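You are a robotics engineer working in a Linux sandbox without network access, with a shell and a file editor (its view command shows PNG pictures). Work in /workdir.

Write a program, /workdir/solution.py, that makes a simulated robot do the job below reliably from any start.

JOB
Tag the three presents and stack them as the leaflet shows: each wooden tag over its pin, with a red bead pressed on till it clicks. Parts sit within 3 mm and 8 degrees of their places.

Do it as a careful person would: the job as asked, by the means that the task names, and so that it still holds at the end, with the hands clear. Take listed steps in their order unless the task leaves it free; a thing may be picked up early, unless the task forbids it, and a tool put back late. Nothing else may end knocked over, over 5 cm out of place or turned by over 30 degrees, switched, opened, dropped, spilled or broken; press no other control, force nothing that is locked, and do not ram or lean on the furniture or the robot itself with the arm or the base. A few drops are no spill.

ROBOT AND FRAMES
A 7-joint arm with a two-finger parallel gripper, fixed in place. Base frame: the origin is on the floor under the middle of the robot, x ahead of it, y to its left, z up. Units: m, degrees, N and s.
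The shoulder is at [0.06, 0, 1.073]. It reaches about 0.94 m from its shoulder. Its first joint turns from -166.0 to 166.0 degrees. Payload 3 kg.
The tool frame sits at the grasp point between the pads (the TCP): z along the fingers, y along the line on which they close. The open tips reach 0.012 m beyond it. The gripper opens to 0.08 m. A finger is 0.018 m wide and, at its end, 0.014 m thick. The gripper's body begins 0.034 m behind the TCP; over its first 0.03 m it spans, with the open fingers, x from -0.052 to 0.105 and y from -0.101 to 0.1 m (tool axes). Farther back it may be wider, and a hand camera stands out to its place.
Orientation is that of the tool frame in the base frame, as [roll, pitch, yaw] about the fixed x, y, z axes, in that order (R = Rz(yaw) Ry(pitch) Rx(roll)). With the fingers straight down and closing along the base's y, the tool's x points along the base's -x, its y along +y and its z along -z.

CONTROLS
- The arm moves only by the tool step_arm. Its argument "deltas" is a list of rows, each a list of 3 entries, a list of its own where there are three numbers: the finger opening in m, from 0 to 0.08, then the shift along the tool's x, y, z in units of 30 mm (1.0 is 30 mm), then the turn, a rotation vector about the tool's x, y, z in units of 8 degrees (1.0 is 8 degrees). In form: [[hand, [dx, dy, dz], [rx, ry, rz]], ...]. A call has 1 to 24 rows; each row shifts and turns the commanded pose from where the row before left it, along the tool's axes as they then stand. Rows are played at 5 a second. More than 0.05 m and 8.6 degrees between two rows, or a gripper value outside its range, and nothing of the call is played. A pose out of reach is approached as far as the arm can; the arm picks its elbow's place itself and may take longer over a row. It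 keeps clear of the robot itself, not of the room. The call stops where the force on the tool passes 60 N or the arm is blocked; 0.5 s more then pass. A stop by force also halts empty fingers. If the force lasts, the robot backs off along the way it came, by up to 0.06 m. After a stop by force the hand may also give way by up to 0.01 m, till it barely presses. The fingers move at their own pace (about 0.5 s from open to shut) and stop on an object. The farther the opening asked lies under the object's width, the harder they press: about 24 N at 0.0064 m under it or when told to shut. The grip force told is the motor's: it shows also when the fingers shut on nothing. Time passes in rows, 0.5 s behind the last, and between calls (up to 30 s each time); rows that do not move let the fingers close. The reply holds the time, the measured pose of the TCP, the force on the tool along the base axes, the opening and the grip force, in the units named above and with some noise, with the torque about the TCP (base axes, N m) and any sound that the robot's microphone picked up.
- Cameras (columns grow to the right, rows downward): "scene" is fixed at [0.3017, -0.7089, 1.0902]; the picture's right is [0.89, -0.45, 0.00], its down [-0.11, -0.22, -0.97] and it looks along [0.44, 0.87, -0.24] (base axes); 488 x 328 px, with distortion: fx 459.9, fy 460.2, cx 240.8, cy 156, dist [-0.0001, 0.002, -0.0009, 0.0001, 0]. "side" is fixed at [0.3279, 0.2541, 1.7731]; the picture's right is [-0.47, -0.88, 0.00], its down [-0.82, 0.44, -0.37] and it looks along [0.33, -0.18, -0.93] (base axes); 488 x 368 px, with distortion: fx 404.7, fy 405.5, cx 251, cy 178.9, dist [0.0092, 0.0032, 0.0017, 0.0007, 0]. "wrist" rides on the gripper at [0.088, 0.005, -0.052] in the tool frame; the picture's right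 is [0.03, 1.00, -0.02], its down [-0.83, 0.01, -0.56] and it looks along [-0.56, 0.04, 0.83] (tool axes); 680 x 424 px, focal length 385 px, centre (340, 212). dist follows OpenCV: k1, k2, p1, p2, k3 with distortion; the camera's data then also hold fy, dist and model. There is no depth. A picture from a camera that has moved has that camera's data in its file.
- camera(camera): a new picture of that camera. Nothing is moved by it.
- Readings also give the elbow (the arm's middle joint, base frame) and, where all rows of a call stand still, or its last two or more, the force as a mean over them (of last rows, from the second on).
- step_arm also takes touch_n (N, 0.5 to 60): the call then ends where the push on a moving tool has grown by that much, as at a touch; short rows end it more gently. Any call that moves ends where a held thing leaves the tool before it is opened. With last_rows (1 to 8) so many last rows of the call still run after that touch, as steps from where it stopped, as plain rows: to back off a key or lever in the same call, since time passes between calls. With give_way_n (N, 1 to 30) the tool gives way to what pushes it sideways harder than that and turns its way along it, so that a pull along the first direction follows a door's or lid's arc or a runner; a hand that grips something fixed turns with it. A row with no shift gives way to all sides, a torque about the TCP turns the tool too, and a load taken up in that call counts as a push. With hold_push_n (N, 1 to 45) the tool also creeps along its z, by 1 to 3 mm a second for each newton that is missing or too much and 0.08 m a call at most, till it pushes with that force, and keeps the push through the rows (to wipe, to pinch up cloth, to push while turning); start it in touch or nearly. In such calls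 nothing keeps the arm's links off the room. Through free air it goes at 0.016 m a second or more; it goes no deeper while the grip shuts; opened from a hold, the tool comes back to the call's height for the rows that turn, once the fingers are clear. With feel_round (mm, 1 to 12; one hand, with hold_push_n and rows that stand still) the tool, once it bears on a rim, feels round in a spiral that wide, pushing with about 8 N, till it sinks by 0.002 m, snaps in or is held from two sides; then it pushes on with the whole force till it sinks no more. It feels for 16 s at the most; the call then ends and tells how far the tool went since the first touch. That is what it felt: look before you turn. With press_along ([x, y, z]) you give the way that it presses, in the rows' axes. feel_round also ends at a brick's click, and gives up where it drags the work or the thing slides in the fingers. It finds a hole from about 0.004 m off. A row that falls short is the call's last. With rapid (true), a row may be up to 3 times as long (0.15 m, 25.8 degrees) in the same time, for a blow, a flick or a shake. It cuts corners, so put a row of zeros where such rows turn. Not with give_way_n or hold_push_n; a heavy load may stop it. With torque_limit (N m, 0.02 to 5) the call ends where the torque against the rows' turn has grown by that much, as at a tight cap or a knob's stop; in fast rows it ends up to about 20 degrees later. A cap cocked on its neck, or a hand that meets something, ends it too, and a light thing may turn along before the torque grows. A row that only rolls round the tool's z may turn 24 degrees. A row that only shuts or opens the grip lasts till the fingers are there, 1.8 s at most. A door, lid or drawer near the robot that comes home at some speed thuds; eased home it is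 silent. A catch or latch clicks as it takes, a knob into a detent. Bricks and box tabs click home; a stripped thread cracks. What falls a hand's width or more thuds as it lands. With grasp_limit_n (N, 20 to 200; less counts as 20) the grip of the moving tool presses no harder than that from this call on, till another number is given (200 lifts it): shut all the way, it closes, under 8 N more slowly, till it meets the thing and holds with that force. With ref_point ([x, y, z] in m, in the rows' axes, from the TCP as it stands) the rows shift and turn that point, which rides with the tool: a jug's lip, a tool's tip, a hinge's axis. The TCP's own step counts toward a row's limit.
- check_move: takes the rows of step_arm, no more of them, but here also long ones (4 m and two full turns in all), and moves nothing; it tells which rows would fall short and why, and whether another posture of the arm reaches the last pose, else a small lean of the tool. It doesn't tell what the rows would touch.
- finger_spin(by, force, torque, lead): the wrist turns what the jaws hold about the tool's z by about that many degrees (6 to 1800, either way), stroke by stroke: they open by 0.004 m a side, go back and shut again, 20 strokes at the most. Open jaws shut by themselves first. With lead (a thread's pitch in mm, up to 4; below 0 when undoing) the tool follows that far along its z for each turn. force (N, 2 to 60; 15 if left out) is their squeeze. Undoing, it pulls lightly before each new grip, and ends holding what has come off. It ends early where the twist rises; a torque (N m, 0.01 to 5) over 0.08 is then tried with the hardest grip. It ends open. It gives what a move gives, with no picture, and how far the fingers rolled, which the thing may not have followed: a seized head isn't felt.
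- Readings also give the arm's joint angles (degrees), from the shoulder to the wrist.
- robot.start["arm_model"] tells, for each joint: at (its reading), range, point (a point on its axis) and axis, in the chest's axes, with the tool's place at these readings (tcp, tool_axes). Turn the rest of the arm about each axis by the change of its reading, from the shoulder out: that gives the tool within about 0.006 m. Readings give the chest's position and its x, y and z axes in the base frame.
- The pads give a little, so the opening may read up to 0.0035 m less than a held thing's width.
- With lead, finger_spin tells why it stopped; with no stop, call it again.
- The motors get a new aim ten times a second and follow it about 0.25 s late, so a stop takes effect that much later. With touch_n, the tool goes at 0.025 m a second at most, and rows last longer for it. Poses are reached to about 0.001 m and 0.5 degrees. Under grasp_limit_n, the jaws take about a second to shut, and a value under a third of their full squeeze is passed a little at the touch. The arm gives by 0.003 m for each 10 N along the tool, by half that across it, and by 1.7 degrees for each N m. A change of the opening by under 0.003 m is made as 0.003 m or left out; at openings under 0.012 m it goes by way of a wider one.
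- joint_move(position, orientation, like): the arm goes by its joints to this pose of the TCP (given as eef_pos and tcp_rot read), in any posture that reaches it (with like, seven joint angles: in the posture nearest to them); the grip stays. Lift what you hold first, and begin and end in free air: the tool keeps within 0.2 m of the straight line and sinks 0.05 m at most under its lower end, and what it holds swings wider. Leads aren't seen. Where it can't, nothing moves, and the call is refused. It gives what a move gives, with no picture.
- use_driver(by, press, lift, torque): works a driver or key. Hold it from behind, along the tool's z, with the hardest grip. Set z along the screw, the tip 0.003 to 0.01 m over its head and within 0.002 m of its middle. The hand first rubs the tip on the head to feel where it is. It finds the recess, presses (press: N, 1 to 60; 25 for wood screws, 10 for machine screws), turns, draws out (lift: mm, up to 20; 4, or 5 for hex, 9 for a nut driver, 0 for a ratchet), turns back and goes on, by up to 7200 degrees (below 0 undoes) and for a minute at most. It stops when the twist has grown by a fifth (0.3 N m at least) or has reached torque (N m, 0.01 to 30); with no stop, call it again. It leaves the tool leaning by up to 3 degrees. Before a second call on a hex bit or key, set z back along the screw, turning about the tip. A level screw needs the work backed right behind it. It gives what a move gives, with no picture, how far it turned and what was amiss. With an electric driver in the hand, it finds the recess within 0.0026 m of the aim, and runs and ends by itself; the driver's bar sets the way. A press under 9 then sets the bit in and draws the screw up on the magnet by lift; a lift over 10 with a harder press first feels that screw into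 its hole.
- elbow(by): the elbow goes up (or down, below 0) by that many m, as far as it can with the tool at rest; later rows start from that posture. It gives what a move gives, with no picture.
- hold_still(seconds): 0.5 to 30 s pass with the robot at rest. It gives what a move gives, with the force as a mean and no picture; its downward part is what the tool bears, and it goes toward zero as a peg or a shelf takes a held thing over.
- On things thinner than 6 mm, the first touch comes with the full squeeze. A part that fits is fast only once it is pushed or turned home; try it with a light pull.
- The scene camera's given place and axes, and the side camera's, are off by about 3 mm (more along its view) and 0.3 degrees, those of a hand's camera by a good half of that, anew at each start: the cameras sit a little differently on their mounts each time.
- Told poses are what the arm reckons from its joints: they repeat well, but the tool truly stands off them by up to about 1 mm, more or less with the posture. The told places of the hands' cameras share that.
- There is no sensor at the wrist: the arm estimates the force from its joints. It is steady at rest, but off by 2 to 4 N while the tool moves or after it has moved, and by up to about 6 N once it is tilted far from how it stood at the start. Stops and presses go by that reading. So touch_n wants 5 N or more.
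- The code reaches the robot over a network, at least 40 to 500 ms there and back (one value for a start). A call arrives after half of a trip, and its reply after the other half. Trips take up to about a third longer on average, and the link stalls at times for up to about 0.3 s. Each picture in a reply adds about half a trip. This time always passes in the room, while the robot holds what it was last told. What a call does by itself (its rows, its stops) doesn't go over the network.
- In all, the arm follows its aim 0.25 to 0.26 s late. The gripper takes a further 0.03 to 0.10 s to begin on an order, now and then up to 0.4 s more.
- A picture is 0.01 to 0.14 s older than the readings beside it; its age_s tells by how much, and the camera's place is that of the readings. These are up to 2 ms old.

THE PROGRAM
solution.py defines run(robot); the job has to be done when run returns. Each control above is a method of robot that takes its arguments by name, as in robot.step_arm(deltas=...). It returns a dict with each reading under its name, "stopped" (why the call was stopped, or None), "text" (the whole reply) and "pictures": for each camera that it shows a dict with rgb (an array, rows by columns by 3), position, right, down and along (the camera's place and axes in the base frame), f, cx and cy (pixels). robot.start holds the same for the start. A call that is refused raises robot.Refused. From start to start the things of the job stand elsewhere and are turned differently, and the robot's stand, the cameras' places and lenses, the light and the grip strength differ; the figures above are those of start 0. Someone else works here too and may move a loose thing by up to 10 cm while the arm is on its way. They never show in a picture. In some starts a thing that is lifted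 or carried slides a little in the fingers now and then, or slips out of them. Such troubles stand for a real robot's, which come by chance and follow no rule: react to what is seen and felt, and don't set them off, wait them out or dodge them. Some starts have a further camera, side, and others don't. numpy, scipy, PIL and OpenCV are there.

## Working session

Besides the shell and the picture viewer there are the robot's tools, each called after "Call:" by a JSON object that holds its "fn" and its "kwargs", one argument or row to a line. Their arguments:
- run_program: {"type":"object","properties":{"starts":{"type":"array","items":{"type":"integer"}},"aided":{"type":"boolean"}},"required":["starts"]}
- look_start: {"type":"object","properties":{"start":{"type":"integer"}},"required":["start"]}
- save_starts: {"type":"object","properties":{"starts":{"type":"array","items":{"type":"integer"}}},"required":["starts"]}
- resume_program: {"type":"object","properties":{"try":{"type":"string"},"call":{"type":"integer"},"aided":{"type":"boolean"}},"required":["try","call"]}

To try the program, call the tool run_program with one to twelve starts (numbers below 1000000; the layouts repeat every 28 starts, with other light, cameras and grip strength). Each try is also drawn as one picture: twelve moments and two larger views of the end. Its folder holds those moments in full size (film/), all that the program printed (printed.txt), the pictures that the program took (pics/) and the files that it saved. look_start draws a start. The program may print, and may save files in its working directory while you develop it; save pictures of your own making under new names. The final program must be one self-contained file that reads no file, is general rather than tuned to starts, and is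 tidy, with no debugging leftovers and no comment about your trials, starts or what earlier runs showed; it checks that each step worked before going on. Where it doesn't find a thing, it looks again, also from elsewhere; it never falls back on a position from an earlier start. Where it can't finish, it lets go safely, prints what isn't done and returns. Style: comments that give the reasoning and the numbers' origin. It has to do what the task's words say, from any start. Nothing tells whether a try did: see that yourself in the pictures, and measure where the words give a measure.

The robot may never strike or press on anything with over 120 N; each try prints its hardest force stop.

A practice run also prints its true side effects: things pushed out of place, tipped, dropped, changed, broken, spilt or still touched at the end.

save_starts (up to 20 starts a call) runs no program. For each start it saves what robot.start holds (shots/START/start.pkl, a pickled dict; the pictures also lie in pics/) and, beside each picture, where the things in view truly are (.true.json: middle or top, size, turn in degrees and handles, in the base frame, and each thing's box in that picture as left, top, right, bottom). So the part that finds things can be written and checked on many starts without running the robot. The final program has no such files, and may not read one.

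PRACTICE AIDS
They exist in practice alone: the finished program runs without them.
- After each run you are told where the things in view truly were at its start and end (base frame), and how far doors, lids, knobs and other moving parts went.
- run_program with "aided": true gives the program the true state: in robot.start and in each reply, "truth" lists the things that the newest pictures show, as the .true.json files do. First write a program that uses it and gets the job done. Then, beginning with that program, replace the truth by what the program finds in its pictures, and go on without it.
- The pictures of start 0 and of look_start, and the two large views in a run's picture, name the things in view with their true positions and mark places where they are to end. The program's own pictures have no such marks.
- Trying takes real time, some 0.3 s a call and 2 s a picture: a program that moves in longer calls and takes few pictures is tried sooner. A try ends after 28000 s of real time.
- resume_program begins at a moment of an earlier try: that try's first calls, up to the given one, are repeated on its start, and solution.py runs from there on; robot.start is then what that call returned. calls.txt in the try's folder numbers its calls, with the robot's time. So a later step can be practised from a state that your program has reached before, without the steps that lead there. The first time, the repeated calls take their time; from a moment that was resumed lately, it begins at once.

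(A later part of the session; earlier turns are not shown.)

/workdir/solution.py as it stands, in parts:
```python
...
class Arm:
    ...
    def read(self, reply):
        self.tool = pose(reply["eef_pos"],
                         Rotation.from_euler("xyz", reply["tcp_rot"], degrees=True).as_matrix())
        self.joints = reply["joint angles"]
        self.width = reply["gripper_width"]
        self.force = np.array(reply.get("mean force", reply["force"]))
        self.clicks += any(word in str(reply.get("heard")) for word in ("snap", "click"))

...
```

View /workdir/v/a.png

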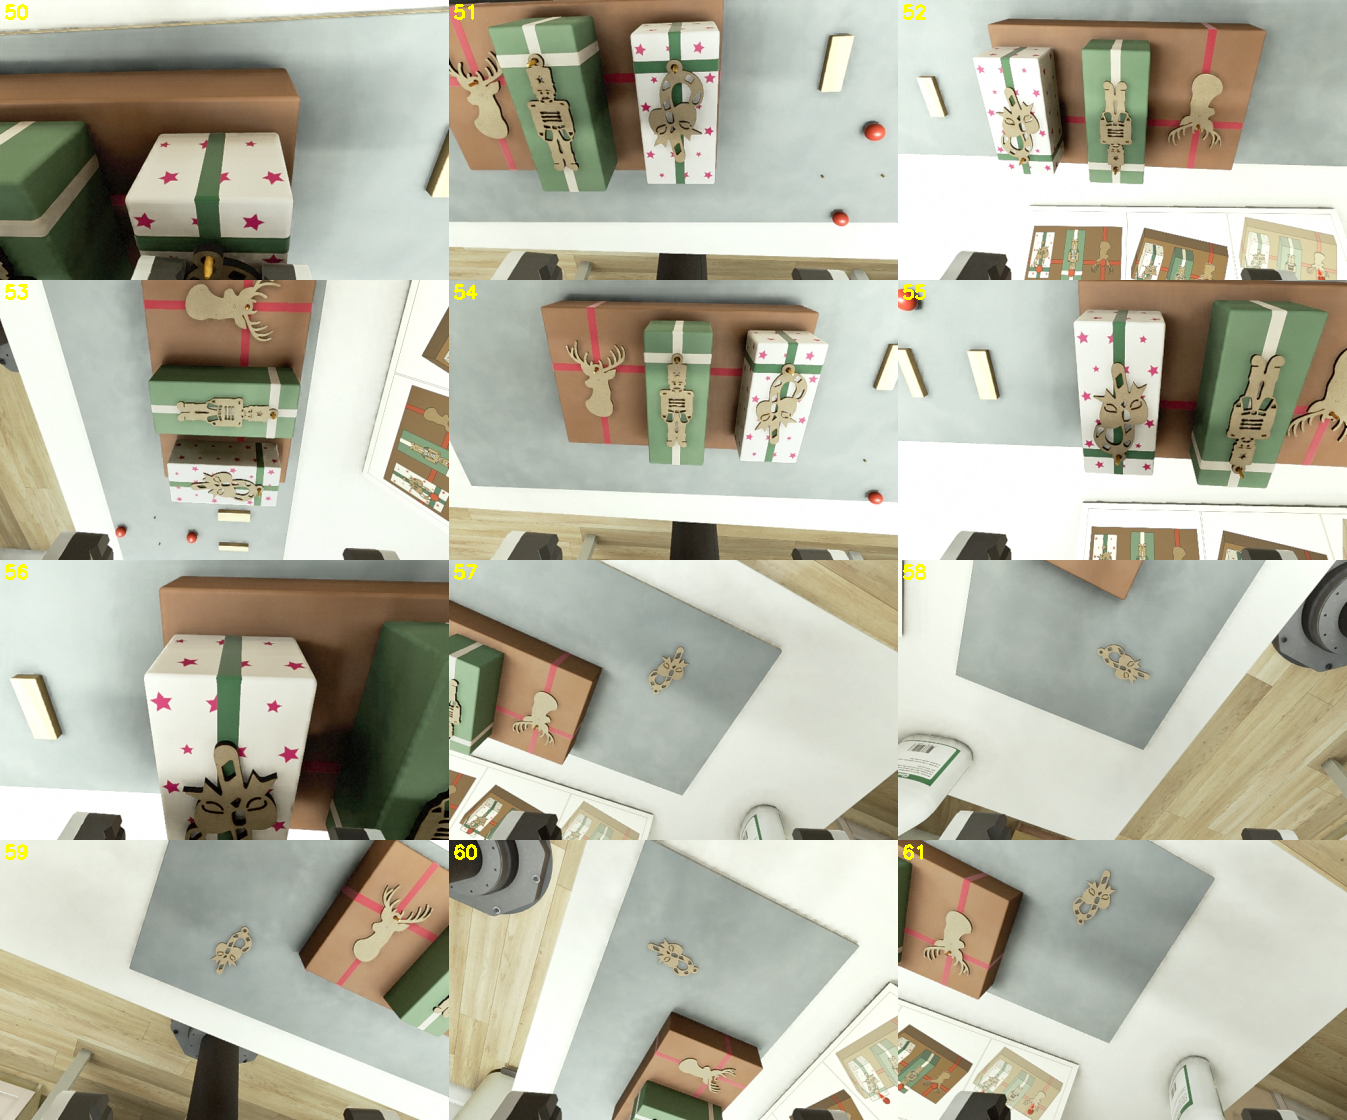

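Call:
{"fn": "run_program", "kwargs": {
  "starts": [258,259,260,261,262,263,264,265,266,267,268,269]
}}

```text
start 258: the program ran to its end; ended at 586 s after 316 calls; force stops 0; side effects: none; picture: runs/053_start258/film.png
truly, at the start (base frame, m): big brown present middle [0.557, 0.556, 0.782], turned -60.0 degrees; slim green present middle [0.465, 0.452, 0.782], turned -128.0 degrees; starry present middle [0.304, 0.732, 0.782], turned 38.0 degrees; reindeer tag middle [0.793, 0.29, 0.764], turned 130.0 degrees; nutcracker tag middle [0.737, 0.354, 0.764], turned 135.0 degrees; candy cane tag middle [0.692, 0.406, 0.764], turned 107.0 degrees; red bead middle [0.584, 0.274, 0.762], turned 6.0 degrees; red bead middle [0.589, 0.305, 0.762], turned 109.0 degrees; red bead middle [0.691, 0.23, 0.762], turned -1.0 degrees
truly, at the end (base frame, m): big brown present middle [0.52, 0.575, 0.782], turned -49.0 degrees; slim green present middle [0.522, 0.574, 0.825], turned -49.0 degrees; starry present middle [0.576, 0.511, 0.825], turned -49.0 degrees; reindeer tag middle [0.474, 0.634, 0.799], turned -49.0 degrees; nutcracker tag middle [0.525, 0.577, 0.842], turned -50.0 degrees; candy cane tag middle [0.579, 0.514, 0.842], turned -50.0 degrees; red bead middle [0.484, 0.643, 0.809], turned 31.0 degrees; red bead middle [0.554, 0.602, 0.852], turned 122.0 degrees; red bead middle [0.603, 0.534, 0.852], turned 15.0 degrees; tagging board middle [0.545, 0.507, 0.754], turned -52.0 degrees; tagging leaflet middle [0.769, 0.691, 0.879], turned -51.0 degrees
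Done: the presents are stacked and tagged, and all three beads have clicked.

start 259: the program ran to its end; ended at 393 s after 258 calls; force stops 0; side effects: none; picture: runs/053_start259/film.png
truly, at the start (base frame, m): big brown present middle [0.507, 0.495, 0.771], turned 142.0 degrees; slim green present middle [0.342, 0.464, 0.771], turned 21.0 degrees; starry present middle [0.273, 0.681, 0.771], turned 109.0 degrees; reindeer tag middle [0.733, 0.253, 0.752], turned 121.0 degrees; nutcracker tag middle [0.686, 0.312, 0.752], turned -70.0 degrees; candy cane tag middle [0.63, 0.366, 0.752], turned 136.0 degrees; red bead middle [0.588, 0.305, 0.751], turned 16.0 degrees; red bead middle [0.511, 0.261, 0.751], turned -83.0 degrees; red bead middle [0.65, 0.245, 0.751], turned 27.0 degrees; tagging board middle [0.475, 0.453, 0.742], turned -48.0 degrees
truly, at the end (base frame, m): big brown present middle [0.495, 0.516, 0.771], turned 143.0 degrees; slim green present middle [0.493, 0.519, 0.814], turned 143.0 degrees; starry present middle [0.426, 0.569, 0.814], turned 143.0 degrees; reindeer tag middle [0.552, 0.468, 0.788], turned 143.0 degrees; nutcracker tag middle [0.491, 0.517, 0.831], turned 143.0 degrees; candy cane tag middle [0.424, 0.567, 0.831], turned 143.0 degrees; red bead middle [0.544, 0.456, 0.798], turned 29.0 degrees; red bead middle [0.405, 0.54, 0.841], turned -52.0 degrees; red bead middle [0.467, 0.485, 0.841], turned 54.0 degrees; tagging board middle [0.475, 0.453, 0.742], turned -48.0 degrees; tagging leaflet middle [0.681, 0.695, 0.867], turned -60.0 degrees
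Done: the presents are stacked and tagged, and all three beads have clicked.

start 260: the program ran to its end; ended at 673 s after 412 calls; force stops 0; side effects: none; picture: runs/053_start260/film.png
truly, at the start (base frame, m): big brown present middle [0.43, 0.481, 0.784], turned -35.0 degrees; slim green present middle [0.349, 0.348, 0.784], turned -111.0 degrees; starry present middle [0.167, 0.723, 0.784], turned 77.0 degrees; reindeer tag middle [0.693, 0.299, 0.766], turned 157.0 degrees; nutcracker tag middle [0.625, 0.354, 0.766], turned 127.0 degrees; candy cane tag middle [0.567, 0.387, 0.766], turned -11.0 degrees; red bead middle [0.65, 0.217, 0.765], turned -24.0 degrees; red bead middle [0.542, 0.339, 0.765], turned 12.0 degrees; red bead middle [0.577, 0.171, 0.765], turned -156.0 degrees; tagging board middle [0.402, 0.447, 0.757], turned -37.0 degrees; tagging leaflet middle [0.521, 0.741, 0.881], turned -24.0 degrees
truly, at the end (base frame, m): big brown present middle [0.388, 0.535, 0.784], turned -36.0 degrees; slim green present middle [0.39, 0.532, 0.827], turned -36.0 degrees; starry present middle [0.457, 0.485, 0.827], turned -36.0 degrees; reindeer tag middle [0.332, 0.581, 0.801], turned -36.0 degrees; nutcracker tag middle [0.392, 0.536, 0.844], turned -36.0 degrees; candy cane tag middle [0.458, 0.488, 0.844], turned -38.0 degrees; red bead middle [0.477, 0.514, 0.854], turned -2.0 degrees; red bead middle [0.339, 0.592, 0.811], turned 37.0 degrees; red bead middle [0.415, 0.566, 0.854], turned -43.0 degrees; tagging board middle [0.401, 0.447, 0.757], turned -37.0 degrees; tagging leaflet middle [0.521, 0.741, 0.881], turned -24.0 degrees
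Trying again: the starry present slipped out of the fingers.
Done: the presents are stacked and tagged, and all three beads have clicked.

start 261: the program ran to its end; ended at 448 s after 285 calls; force stops 0; side effects: none; picture: runs/053_start261/film.png
truly, at the start (base frame, m): big brown present middle [0.687, -0.264, 0.781], turned 169.0 degrees; slim green present middle [0.686, -0.061, 0.781], turned -94.0 degrees; starry present middle [0.742, 0.125, 0.781], turned 74.0 degrees; reindeer tag middle [0.695, -0.52, 0.763], turned 59.0 degrees; nutcracker tag middle [0.703, -0.447, 0.763], turned -116.0 degrees; candy cane tag middle [0.72, -0.375, 0.763], turned 69.0 degrees; red bead middle [0.555, -0.388, 0.762], turned -126.0 degrees; red bead middle [0.61, -0.486, 0.762], turned -123.0 degrees; red bead middle [0.586, -0.421, 0.762], turned -163.0 degrees
truly, at the end (base frame, m): big brown present middle [0.67, -0.243, 0.781], turned 173.0 degrees; slim green present middle [0.667, -0.243, 0.823], turned 173.0 degrees; starry present middle [0.587, -0.233, 0.823], turned 174.0 degrees; reindeer tag middle [0.742, -0.255, 0.798], turned 173.0 degrees; nutcracker tag middle [0.667, -0.246, 0.84], turned 173.0 degrees; candy cane tag middle [0.587, -0.236, 0.84], turned 173.0 degrees; red bead middle [0.661, -0.283, 0.849], turned -157.0 degrees; red bead middle [0.583, -0.267, 0.849], turned -127.0 degrees; red bead middle [0.741, -0.268, 0.807], turned -73.0 degrees; tagging board middle [0.687, -0.205, 0.754], turned -99.0 degrees; tagging leaflet middle [0.973, -0.181, 0.879], turned -99.0 degrees
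Trying again: the red bead isn't where it was.
Done: the presents are stacked and tagged, and all three beads have clicked.

start 262: the program ran to its end; ended at 487 s after 294 calls; force stops 0; side effects: none; picture: runs/053_start262/film.png
truly, at the start (base frame, m): big brown present middle [0.476, 0.52, 0.78], turned -105.0 degrees; slim green present middle [0.247, 0.656, 0.78], turned 166.0 degrees; starry present middle [0.249, 0.786, 0.78], turned -40.0 degrees; reindeer tag middle [0.722, 0.293, 0.761], turned -75.0 degrees; nutcracker tag middle [0.671, 0.354, 0.761], turned 151.0 degrees; candy cane tag middle [0.623, 0.407, 0.761], turned -82.0 degrees; red bead middle [0.642, 0.227, 0.759], turned 35.0 degrees; red bead middle [0.497, 0.302, 0.759], turned -10.0 degrees; red bead middle [0.621, 0.174, 0.759], turned 159.0 degrees; tagging board middle [0.462, 0.501, 0.751], turned -49.0 degrees
truly, at the end (base frame, m): big brown present middle [0.476, 0.518, 0.78], turned -105.0 degrees; slim green present middle [0.475, 0.515, 0.824], turned -105.0 degrees; starry present middle [0.453, 0.432, 0.824], turned -105.0 degrees; reindeer tag middle [0.499, 0.591, 0.797], turned -105.0 degrees; nutcracker tag middle [0.479, 0.514, 0.842], turned -105.0 degrees; candy cane tag middle [0.457, 0.432, 0.842], turned -105.0 degrees; red bead middle [0.517, 0.503, 0.852], turned 80.0 degrees; red bead middle [0.513, 0.588, 0.807], turned 1.0 degrees; red bead middle [0.489, 0.423, 0.852], turned 175.0 degrees; tagging board middle [0.462, 0.499, 0.751], turned -49.0 degrees; tagging leaflet middle [0.702, 0.662, 0.875], turned -55.0 degrees
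Trying again: the red bead isn't where it was.
Done: the presents are stacked and tagged, and all three beads have clicked.

start 263: the program ran to its end; ended at 384 s after 242 calls; force stops 0; side effects: none; picture: runs/053_start263/film.png
truly, at the start (base frame, m): big brown present middle [0.43, 0.615, 0.777], turned -37.0 degrees; slim green present middle [0.263, 0.568, 0.777], turned 45.0 degrees; starry present middle [0.153, 0.77, 0.777], turned -103.0 degrees; reindeer tag middle [0.709, 0.455, 0.759], turned 132.0 degrees; nutcracker tag middle [0.638, 0.494, 0.759], turned -19.0 degrees; candy cane tag middle [0.576, 0.534, 0.759], turned 169.0 degrees; red bead middle [0.617, 0.425, 0.758], turned 10.0 degrees; red bead middle [0.652, 0.429, 0.758], turned -31.0 degrees; red bead middle [0.553, 0.457, 0.758], turned -154.0 degrees
truly, at the end (base frame, m): big brown present middle [0.351, 0.658, 0.777], turned -37.0 degrees; slim green present middle [0.353, 0.656, 0.819], turned -37.0 degrees; starry present middle [0.418, 0.607, 0.819], turned -37.0 degrees; reindeer tag middle [0.295, 0.704, 0.793], turned -37.0 degrees; nutcracker tag middle [0.355, 0.659, 0.835], turned -37.0 degrees; candy cane tag middle [0.421, 0.609, 0.835], turned -37.0 degrees; red bead middle [0.378, 0.689, 0.845], turned 56.0 degrees; red bead middle [0.439, 0.635, 0.845], turned 11.0 degrees; red bead middle [0.303, 0.715, 0.803], turned -112.0 degrees; tagging board middle [0.412, 0.58, 0.75], turned -34.0 degrees; tagging leaflet middle [0.563, 0.878, 0.874], turned -31.0 degrees
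Done: the presents are stacked and tagged, and all three beads have clicked.

start 264: the program ran to its end; ended at 451 s after 242 calls; force stops 0; side effects: none; picture: runs/053_start264/film.png
truly, at the start (base frame, m): big brown present middle [0.519, 0.48, 0.774], turned 46.0 degrees; slim green present middle [0.47, 0.66, 0.774], turned -2.0 degrees; starry present middle [0.35, 0.737, 0.774], turned 80.0 degrees; reindeer tag middle [0.775, 0.232, 0.756], turned 126.0 degrees; nutcracker tag middle [0.725, 0.3, 0.756], turned 112.0 degrees; candy cane tag middle [0.674, 0.352, 0.756], turned 128.0 degrees; red bead middle [0.722, 0.16, 0.755], turned 98.0 degrees; red bead middle [0.668, 0.185, 0.755], turned 139.0 degrees; red bead middle [0.562, 0.222, 0.755], turned -100.0 degrees
truly, at the end (base frame, m): big brown present middle [0.519, 0.48, 0.774], turned 46.0 degrees; slim green present middle [0.521, 0.481, 0.817], turned 46.0 degrees; starry present middle [0.58, 0.54, 0.817], turned 46.0 degrees; reindeer tag middle [0.466, 0.43, 0.791], turned 45.0 degrees; nutcracker tag middle [0.518, 0.484, 0.834], turned 46.0 degrees; candy cane tag middle [0.577, 0.543, 0.834], turned 46.0 degrees; red bead middle [0.554, 0.565, 0.844], turned 120.0 degrees; red bead middle [0.491, 0.51, 0.844], turned 161.0 degrees; red bead middle [0.455, 0.439, 0.801], turned 162.0 degrees; tagging board middle [0.532, 0.449, 0.747], turned -52.0 degrees; tagging leaflet middle [0.766, 0.684, 0.871], turned -37.0 degrees
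Done: the presents are stacked and tagged, and all three beads have clicked.

start 265: the program ran to its end; ended at 514 s after 287 calls; force stops 0; side effects: none; picture: runs/053_start265/film.png
truly, at the start (base frame, m): big brown present middle [0.439, 0.526, 0.769], turned -52.0 degrees; slim green present middle [0.242, 0.726, 0.769], turned -9.0 degrees; starry present middle [0.324, 0.647, 0.769], turned -47.0 degrees; reindeer tag middle [0.728, 0.323, 0.751], turned 130.0 degrees; nutcracker tag middle [0.667, 0.386, 0.751], turned 171.0 degrees; candy cane tag middle [0.612, 0.429, 0.751], turned -61.0 degrees; red bead middle [0.656, 0.211, 0.749], turned -132.0 degrees; red bead middle [0.505, 0.299, 0.749], turned -31.0 degrees; red bead middle [0.678, 0.288, 0.749], turned 98.0 degrees; pen pot middle [0.816, 0.111, 0.782], turned -137.0 degrees
truly, at the end (base frame, m): big brown present middle [0.448, 0.492, 0.769], turned -52.0 degrees; slim green present middle [0.45, 0.488, 0.813], turned -52.0 degrees; starry present middle [0.502, 0.422, 0.813], turned -52.0 degrees; reindeer tag middle [0.405, 0.553, 0.787], turned -52.0 degrees; nutcracker tag middle [0.453, 0.491, 0.83], turned -52.0 degrees; candy cane tag middle [0.505, 0.425, 0.83], turned -52.0 degrees; red bead middle [0.53, 0.445, 0.84], turned -124.0 degrees; red bead middle [0.415, 0.562, 0.797], turned -24.0 degrees; red bead middle [0.484, 0.515, 0.84], turned 104.0 degrees; tagging board middle [0.444, 0.499, 0.741], turned -42.0 degrees; tagging leaflet middle [0.66, 0.721, 0.865], turned -45.0 degrees
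Trying again: the green present slipped out of the fingers.
Done: the presents are stacked and tagged, and all three beads have clicked.

start 266: the program ran to its end; ended at 371 s after 229 calls; force stops 0; side effects: none; picture: runs/053_start266/film.png
truly, at the start (base frame, m): big brown present middle [0.308, 0.618, 0.785], turned -118.0 degrees; slim green present middle [0.145, 0.757, 0.785], turned 172.0 degrees; starry present middle [0.038, 0.786, 0.785], turned 147.0 degrees; reindeer tag middle [0.63, 0.512, 0.766], turned 155.0 degrees; nutcracker tag middle [0.554, 0.555, 0.766], turned 171.0 degrees; candy cane tag middle [0.482, 0.594, 0.766], turned 137.0 degrees; red bead middle [0.558, 0.407, 0.765], turned 137.0 degrees; red bead middle [0.474, 0.433, 0.765], turned 145.0 degrees; red bead middle [0.458, 0.506, 0.765], turned 60.0 degrees; tagging board middle [0.31, 0.633, 0.756], turned -32.0 degrees
truly, at the end (base frame, m): big brown present middle [0.308, 0.618, 0.785], turned -118.0 degrees; slim green present middle [0.308, 0.616, 0.829], turned -118.0 degrees; starry present middle [0.267, 0.541, 0.829], turned -118.0 degrees; reindeer tag middle [0.348, 0.683, 0.802], turned -118.0 degrees; nutcracker tag middle [0.311, 0.614, 0.847], turned -118.0 degrees; candy cane tag middle [0.271, 0.539, 0.847], turned -118.0 degrees; red bead middle [0.346, 0.596, 0.857], turned -119.0 degrees; red bead middle [0.36, 0.678, 0.813], turned -141.0 degrees; red bead middle [0.3, 0.524, 0.857], turned 73.0 degrees; tagging board middle [0.31, 0.633, 0.756], turned -32.0 degrees; tagging leaflet middle [0.369, 0.956, 0.881], turned -29.0 degrees
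Done: the presents are stacked and tagged, and all three beads have clicked.

start 267: the program ran to its end; ended at 463 s after 229 calls; force stops 0; side effects: none; picture: runs/053_start267/film.png
truly, at the start (base frame, m): big brown present middle [0.516, 0.485, 0.777], turned -98.0 degrees; slim green present middle [0.492, 0.759, 0.777], turned -151.0 degrees; starry present middle [0.285, 0.746, 0.777], turned 45.0 degrees; reindeer tag middle [0.819, 0.273, 0.758], turned -56.0 degrees; nutcracker tag middle [0.758, 0.341, 0.758], turned -65.0 degrees; candy cane tag middle [0.72, 0.397, 0.758], turned -52.0 degrees; red bead middle [0.749, 0.194, 0.757], turned -46.0 degrees; red bead middle [0.659, 0.322, 0.757], turned 168.0 degrees; red bead middle [0.581, 0.328, 0.757], turned -144.0 degrees; tagging board middle [0.562, 0.5, 0.748], turned -52.0 degrees
truly, at the end (base frame, m): big brown present middle [0.516, 0.485, 0.777], turned -98.0 degrees; slim green present middle [0.517, 0.481, 0.822], turned -98.0 degrees; starry present middle [0.504, 0.396, 0.822], turned -98.0 degrees; reindeer tag middle [0.531, 0.561, 0.795], turned -98.0 degrees; nutcracker tag middle [0.521, 0.481, 0.839], turned -98.0 degrees; candy cane tag middle [0.508, 0.396, 0.839], turned -98.0 degrees; red bead middle [0.54, 0.39, 0.85], turned -20.0 degrees; red bead middle [0.56, 0.475, 0.85], turned -165.0 degrees; red bead middle [0.545, 0.56, 0.805], turned 92.0 degrees; tagging board middle [0.562, 0.5, 0.748], turned -52.0 degrees; tagging leaflet middle [0.751, 0.746, 0.872], turned -50.0 degrees
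Done: the presents are stacked and tagged, and all three beads have clicked.

start 268: the program ran to its end; ended at 716 s after 375 calls; force stops 0; side effects: none; picture: runs/053_start268/film.png
truly, at the start (base frame, m): big brown present middle [0.539, 0.458, 0.773], turned 31.0 degrees; slim green present middle [0.347, 0.68, 0.773], turned -61.0 degrees; starry present middle [0.319, 0.764, 0.773], turned -68.0 degrees; reindeer tag middle [0.76, 0.263, 0.754], turned 132.0 degrees; nutcracker tag middle [0.71, 0.33, 0.754], turned -61.0 degrees; candy cane tag middle [0.663, 0.388, 0.754], turned 111.0 degrees; red bead middle [0.633, 0.159, 0.753], turned 43.0 degrees; red bead middle [0.661, 0.197, 0.753], turned -46.0 degrees; red bead middle [0.715, 0.207, 0.753], turned -151.0 degrees
truly, at the end (base frame, m): big brown present middle [0.457, 0.545, 0.773], turned -2.0 degrees; slim green present middle [0.46, 0.544, 0.817], turned -2.0 degrees; starry present middle [0.544, 0.541, 0.817], turned -2.0 degrees; reindeer tag middle [0.382, 0.551, 0.79], turned -2.0 degrees; nutcracker tag middle [0.459, 0.549, 0.834], turned -2.0 degrees; candy cane tag middle [0.544, 0.544, 0.834], turned -2.0 degrees; red bead middle [0.381, 0.565, 0.8], turned -165.0 degrees; red bead middle [0.461, 0.587, 0.844], turned 46.0 degrees; red bead middle [0.546, 0.577, 0.844], turned -120.0 degrees; tagging board middle [0.516, 0.489, 0.744], turned -54.0 degrees; tagging leaflet middle [0.73, 0.73, 0.869], turned -61.0 degrees
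Trying again: the green present isn't where it was.
Done: the presents are stacked and tagged, and all three beads have clicked.

start 269: the program ran to its end; ended at 520 s after 332 calls; force stops 0; side effects: none; picture: runs/053_start269/film.png
truly, at the start (base frame, m): big brown present middle [0.625, 0.547, 0.769], turned -139.0 degrees; slim green present middle [0.505, 0.747, 0.769], turned -136.0 degrees; starry present middle [0.381, 0.73, 0.769], turned -102.0 degrees; reindeer tag middle [0.827, 0.308, 0.751], turned -48.0 degrees; nutcracker tag middle [0.779, 0.365, 0.751], turned -25.0 degrees; candy cane tag middle [0.733, 0.42, 0.751], turned 132.0 degrees; red bead middle [0.725, 0.216, 0.749], turned -57.0 degrees; red bead middle [0.804, 0.253, 0.749], turned 50.0 degrees; red bead middle [0.703, 0.174, 0.749], turned 20.0 degrees
truly, at the end (base frame, m): big brown present middle [0.564, 0.491, 0.769], turned -142.0 degrees; slim green present middle [0.563, 0.489, 0.811], turned -143.0 degrees; starry present middle [0.498, 0.439, 0.811], turned -142.0 degrees; reindeer tag middle [0.624, 0.532, 0.785], turned -142.0 degrees; nutcracker tag middle [0.565, 0.487, 0.828], turned -143.0 degrees; candy cane tag middle [0.5, 0.437, 0.828], turned -142.0 degrees; red bead middle [0.588, 0.456, 0.837], turned -46.0 degrees; red bead middle [0.519, 0.412, 0.837], turned 61.0 degrees; red bead middle [0.633, 0.522, 0.795], turned 118.0 degrees; tagging board middle [0.586, 0.515, 0.741], turned -51.0 degrees; tagging leaflet middle [0.809, 0.708, 0.866], turned -47.0 degrees
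Trying again: the green present slipped out of the fingers.
Done: the presents are stacked and tagged, and all three beads have clicked.
```

Call:
{"fn": "run_program", "kwargs": {
  "starts": [270,271,272,273]
}}

```text
start 270: the program ran to its end; ended at 610 s after 348 calls; force stops 0; side effects: none; picture: runs/054_start270/film.png
truly, at the start (base frame, m): big brown present middle [0.471, 0.478, 0.777], turned 38.0 degrees; slim green present middle [0.383, 0.708, 0.777], turned -63.0 degrees; starry present middle [0.254, 0.732, 0.777], turned -84.0 degrees; reindeer tag middle [0.721, 0.324, 0.759], turned -61.0 degrees; nutcracker tag middle [0.654, 0.383, 0.759], turned -66.0 degrees; candy cane tag middle [0.606, 0.433, 0.759], turned 131.0 degrees; red bead middle [0.623, 0.218, 0.758], turned -32.0 degrees; red bead middle [0.502, 0.314, 0.758], turned 80.0 degrees; red bead middle [0.655, 0.281, 0.758], turned -58.0 degrees
truly, at the end (base frame, m): big brown present middle [0.378, 0.544, 0.777], turned 4.0 degrees; slim green present middle [0.381, 0.544, 0.819], turned 4.0 degrees; starry present middle [0.463, 0.549, 0.819], turned 4.0 degrees; reindeer tag middle [0.306, 0.543, 0.794], turned 4.0 degrees; nutcracker tag middle [0.381, 0.547, 0.836], turned 5.0 degrees; candy cane tag middle [0.462, 0.553, 0.836], turned 4.0 degrees; red bead middle [0.378, 0.585, 0.846], turned 0.0 degrees; red bead middle [0.304, 0.556, 0.804], turned 142.0 degrees; red bead middle [0.46, 0.584, 0.846], turned -23.0 degrees; tagging board middle [0.455, 0.51, 0.75], turned -46.0 degrees; tagging leaflet middle [0.661, 0.729, 0.874], turned -49.0 degrees
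Done: the presents are stacked and tagged, and all three beads have clicked.

start 271: the program ran to its end; ended at 482 s after 273 calls; force stops 0; side effects: none; picture: runs/054_start271/film.png
truly, at the start (base frame, m): big brown present middle [0.524, 0.442, 0.783], turned 46.0 degrees; slim green present middle [0.444, 0.691, 0.783], turned 72.0 degrees; starry present middle [0.401, 0.568, 0.783], turned 147.0 degrees; reindeer tag middle [0.824, 0.273, 0.765], turned -45.0 degrees; nutcracker tag middle [0.776, 0.333, 0.765], turned -58.0 degrees; candy cane tag middle [0.725, 0.38, 0.765], turned 129.0 degrees; red bead middle [0.677, 0.192, 0.764], turned -89.0 degrees; red bead middle [0.669, 0.26, 0.764], turned -117.0 degrees; red bead middle [0.716, 0.269, 0.764], turned 48.0 degrees
truly, at the end (base frame, m): big brown present middle [0.538, 0.446, 0.783], turned 46.0 degrees; slim green present middle [0.54, 0.448, 0.825], turned 46.0 degrees; starry present middle [0.596, 0.505, 0.825], turned 46.0 degrees; reindeer tag middle [0.486, 0.398, 0.8], turned 46.0 degrees; nutcracker tag middle [0.537, 0.451, 0.841], turned 46.0 degrees; candy cane tag middle [0.592, 0.508, 0.841], turned 46.0 degrees; red bead middle [0.511, 0.476, 0.851], turned 172.0 degrees; red bead middle [0.476, 0.406, 0.809], turned -109.0 degrees; red bead middle [0.571, 0.529, 0.851], turned 70.0 degrees; tagging board middle [0.575, 0.467, 0.756], turned -48.0 degrees; tagging leaflet middle [0.789, 0.672, 0.881], turned -57.0 degrees
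Trying again: the green present isn't where it was.
Done: the presents are stacked and tagged, and all three beads have clicked.

start 272: the program ran to its end; ended at 668 s after 400 calls; force stops 0; side effects: none; picture: runs/054_start272/film.png
truly, at the start (base frame, m): big brown present middle [0.643, 0.505, 0.779], turned -83.0 degrees; slim green present middle [0.437, 0.816, 0.776], turned -135.0 degrees; starry present middle [0.396, 0.682, 0.779], turned 91.0 degrees; reindeer tag middle [0.823, 0.229, 0.761], turned -44.0 degrees; nutcracker tag middle [0.774, 0.298, 0.761], turned -39.0 degrees; candy cane tag middle [0.731, 0.348, 0.761], turned -48.0 degrees; red bead middle [0.734, 0.121, 0.759], turned -41.0 degrees; red bead middle [0.74, 0.151, 0.759], turned -12.0 degrees; red bead middle [0.672, 0.208, 0.759], turned -19.0 degrees
truly, at the end (base frame, m): big brown present middle [0.572, 0.527, 0.779], turned -60.0 degrees; slim green present middle [0.574, 0.524, 0.821], turned -61.0 degrees; starry present middle [0.614, 0.454, 0.821], turned -60.0 degrees; reindeer tag middle [0.539, 0.592, 0.795], turned -61.0 degrees; nutcracker tag middle [0.577, 0.527, 0.838], turned -61.0 degrees; candy cane tag middle [0.618, 0.457, 0.838], turned -61.0 degrees; red bead middle [0.61, 0.544, 0.847], turned 112.0 degrees; red bead middle [0.645, 0.472, 0.847], turned 86.0 degrees; red bead middle [0.55, 0.6, 0.805], turned 9.0 degrees; tagging board middle [0.591, 0.452, 0.751], turned -54.0 degrees; tagging leaflet middle [0.887, 0.567, 0.876], turned -59.0 degrees
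Done: the presents are stacked and tagged, and all three beads have clicked.

start 273: the program ran to its end; ended at 469 s after 255 calls; force stops 0; side effects: none; picture: runs/054_start273/film.png
truly, at the start (base frame, m): big brown present middle [0.452, 0.558, 0.777], turned 171.0 degrees; slim green present middle [0.211, 0.641, 0.777], turned 130.0 degrees; starry present middle [0.201, 0.843, 0.774], turned 73.0 degrees; reindeer tag middle [0.748, 0.424, 0.759], turned 137.0 degrees; nutcracker tag middle [0.683, 0.462, 0.759], turned 135.0 degrees; candy cane tag middle [0.633, 0.505, 0.759], turned 133.0 degrees; red bead middle [0.636, 0.354, 0.758], turned 95.0 degrees; red bead middle [0.728, 0.275, 0.75], turned 120.0 degrees; red bead middle [0.676, 0.264, 0.758], turned 43.0 degrees
truly, at the end (base frame, m): big brown present middle [0.452, 0.558, 0.777], turned 171.0 degrees; slim green present middle [0.448, 0.557, 0.819], turned 171.0 degrees; starry present middle [0.369, 0.571, 0.819], turned 171.0 degrees; reindeer tag middle [0.522, 0.543, 0.794], turned 170.0 degrees; nutcracker tag middle [0.447, 0.554, 0.835], turned 171.0 degrees; candy cane tag middle [0.368, 0.568, 0.835], turned 171.0 degrees; red bead middle [0.52, 0.53, 0.803], turned 52.0 degrees; red bead middle [0.442, 0.517, 0.845], turned -105.0 degrees; red bead middle [0.364, 0.538, 0.845], turned 146.0 degrees; tagging board middle [0.467, 0.559, 0.75], turned -37.0 degrees; tagging leaflet middle [0.595, 0.847, 0.875], turned -39.0 degrees
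Done: the presents are stacked and tagged, and all three beads have clicked.
```

```bash
cd /workdir/dev; python3 - <<'E'
import re
D='''D={258:"520 575 782 -49 522 574 825 -49 576 511 825 -49 474 634 799 -49 525 577 842 -50 579 514 842 -50 484 643 809 554 602 852 603 534 852",
259:"495 516 771 143 493 519 814 143 426 569 814 143 552 468 788 143 491 517 831 143 424 567 831 143 544 456 798 405 540 841 467 485 841",
260:"388 535 784 -36 390 532 827 -36 457 485 827 -36 332 581 801 -36 392 536 844 -36 458 488 844 -38 477 514 854 339 592 811 415 566 854",
261:"670 -243 781 173 667 -243 823 173 587 -233 823 174 742 -255 798 173 667 -246 840 173 587 -236 840 173 661 -283 849 583 -267 849 741 -268 807",
262:"476 518 780 -105 475 515 824 -105 453 432 824 -105 499 591 797 -105 479 514 842 -105 457 432 842 -105 517 503 852 513 588 807 489 423 852",
263:"351 658 777 -37 353 656 819 -37 418 607 819 -37 295 704 793 -37 355 659 835 -37 421 609 835 -37 378 689 845 439 635 845 303 715 803",
264:"519 480 774 46 521 481 817 46 580 540 817 46 466 430 791 45 518 484 834 46 577 543 834 46 554 565 844 491 510 844 455 439 801",
265:"448 492 769 -52 450 488 813 -52 502 422 813 -52 405 553 787 -52 453 491 830 -52 505 425 830 -52 530 445 840 415 562 797 484 515 840",
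266:"308 618 785 -118 308 616 829 -118 267 541 829 -118 348 683 802 -118 311 614 847 -118 271 539 847 -118 346 596 857 360 678 813 300 524 857",
267:"516 485 777 -98 517 481 822 -98 504 396 822 -98 531 561 795 -98 521 481 839 -98 508 396 839 -98 540 390 850 560 475 850 545 560 805",
268:"457 545 773 -2 460 544 817 -2 544 541 817 -2 382 551 790 -2 459 549 834 -2 544 544 834 -2 381 565 800 461 587 844 546 577 844",
269:"564 491 769 -142 563 489 811 -143 498 439 811 -142 624 532 785 -142 565 487 828 -143 500 437 828 -142 588 456 837 519 412 837 633 522 795",
270:"378 544 777 4 381 544 819 4 463 549 819 4 306 543 794 4 381 547 836 5 462 553 836 4 378 585 846 304 556 804 460 584 846",
271:"538 446 783 46 540 448 825 46 596 505 825 46 486 398 800 46 537 451 841 46 592 508 841 46 511 476 851 476 406 809 571 529 851",
272:"572 527 779 -60 574 524 821 -61 614 454 821 -60 539 592 795 -61 577 527 838 -61 618 457 838 -61 610 544 847 645 472 847 550 600 805",
273:"452 558 777 171 448 557 819 171 369 571 819 171 522 543 794 170 447 554 835 171 368 568 835 171 520 530 803 442 517 845 364 538 845"}'''
s=open('chk.py').read();open('chk3.py','w').write(re.sub(r'D=\{.*?\}',lambda m:D,s,flags=re.S))
import cv2,numpy as np,glob
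ims=[]
for k in range(258,274):
    im=cv2.resize(cv2.imread(sorted(glob.glob(f'/workdir/runs/05[34]_start{k}/pics/*wrist.png'))[-1]),None,fx=.5,fy=.5,interpolation=cv2.INTER_AREA);cv2.putText(im,str(k),(4,20),0,.6,(0,255,255),2);ims.append(im)
cv2.imwrite('/workdir/v/end053.png',np.vstack([np.hstack(ims[i:i+4]) for i in (0,4,8,12)]))
E
python3 chk3.py; cmp ../solution.py ../runs/054_start273/solution.py && echo identical; cat ../runs/05[234]_*/printed.txt | cut -c1-70 | sort | uniq -c
```

```text
258 size 0.956 [1.2 1.1 1.3 1.5 1.4 0.7 1.7 0.9] max turn 1.0
259 size 0.962 [1.3 0.9 0.7 2.7 2.1 1.2 1.1 0.7] max turn 0.0
260 size 0.947 [1.4 0.4 0.5 0.7 1.  1.1 1.6 1.5] max turn 2.0
261 size 0.934 [0.4 0.5 1.5 0.5 0.8 0.9 1.3 0.6] max turn 1.0
262 size 0.986 [0.5 0.5 1.4 0.4 0.6 0.4 1.  0.8] max turn 0.0
263 size 0.935 [0.4 0.4 1.4 1.1 1.9 0.4 0.2 0. ] max turn 0.0
264 size 0.952 [1.1 2.2 0.7 0.6 1.7 0.8 1.4 1.6] max turn 1.0
265 size 0.975 [1.7 0.9 0.6 1.4 0.6 1.2 1.2 0.5] max turn 0.0
266 size 0.981 [1.5 1.1 1.3 0.8 1.1 1.2 1.7 1.8] max turn 0.0
267 size 1.001 [1.8 0.6 0.5 1.9 1.4 0.5 1.2 0.7] max turn 0.0
268 size 0.973 [0.9 1.1 1.  0.9 1.8 0.8 0.8 1. ] max turn 0.0
269 size 0.937 [1.3 0.5 1.3 0.9 0.7 1.2 1.2 0.3] max turn 1.0
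270 size 0.940 [0.4 1.1 0.3 1.2 0.6 1.  0.8 0.9] max turn 1.0
271 size 0.923 [0.5 0.9 0.4 0.6 1.  0.5 1.  1. ] max turn 0.0
272 size 0.939 [0.8 0.4 1.2 0.6 1.3 1.2 1.5 1.1] max turn 1.0
273 size 0.932 [1.9 0.2 0.2 2.1 1.2 1.2 1.3 1. ] max turn 1.0
identical
     28 Done: the presents are stacked and tagged, and all three beads have cl
      1 Trying again: the arm was stopped (stopped in row 2: the held thing le
      1 Trying again: the candy cane tag slipped out of the fingers.
      3 Trying again: the green present isn't where it was.
      4 Trying again: the green present slipped out of the fingers.
      4 Trying again: the red bead isn't where it was.
      1 Trying again: the starry present slipped out of the fingers.
```

View /workdir/v/end053.png

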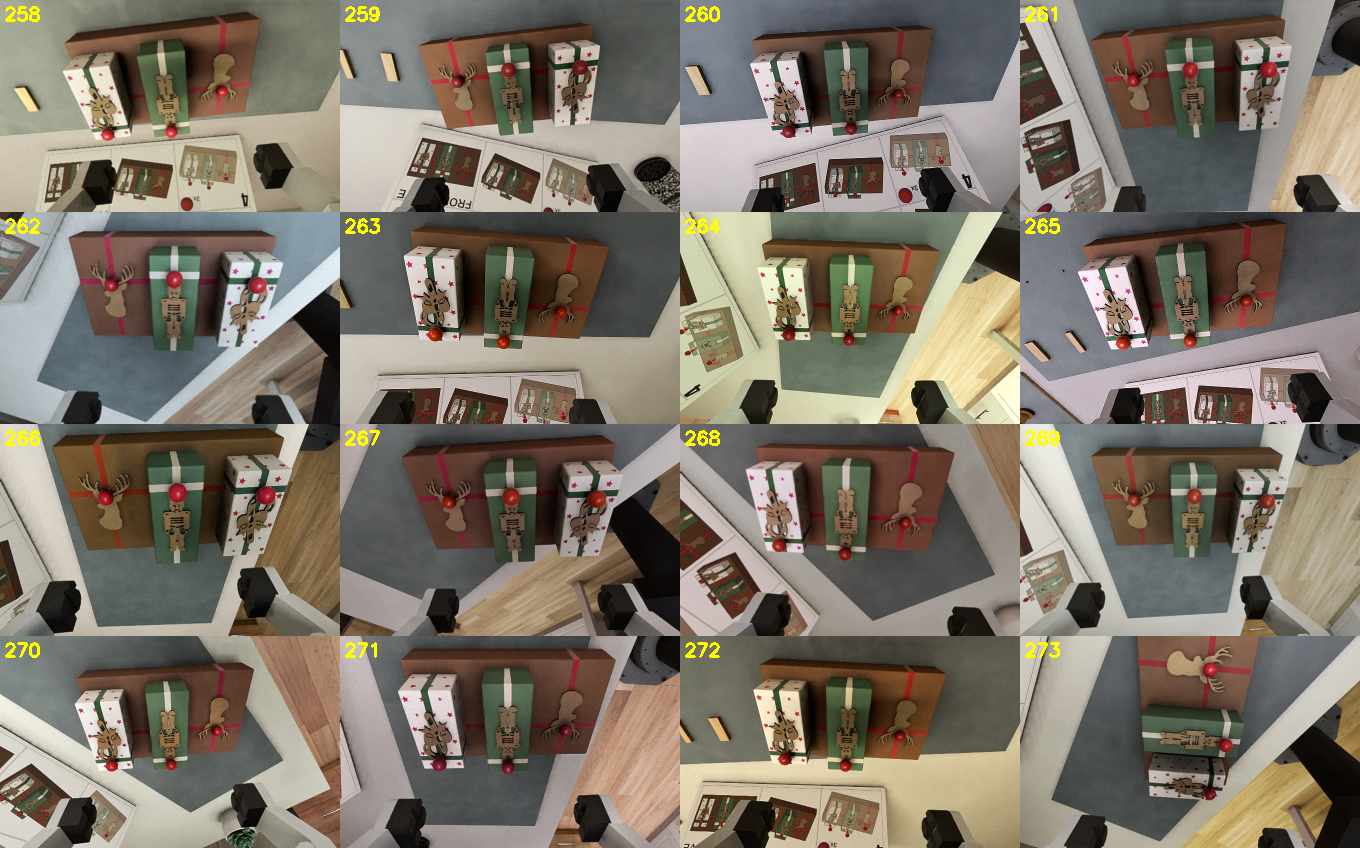

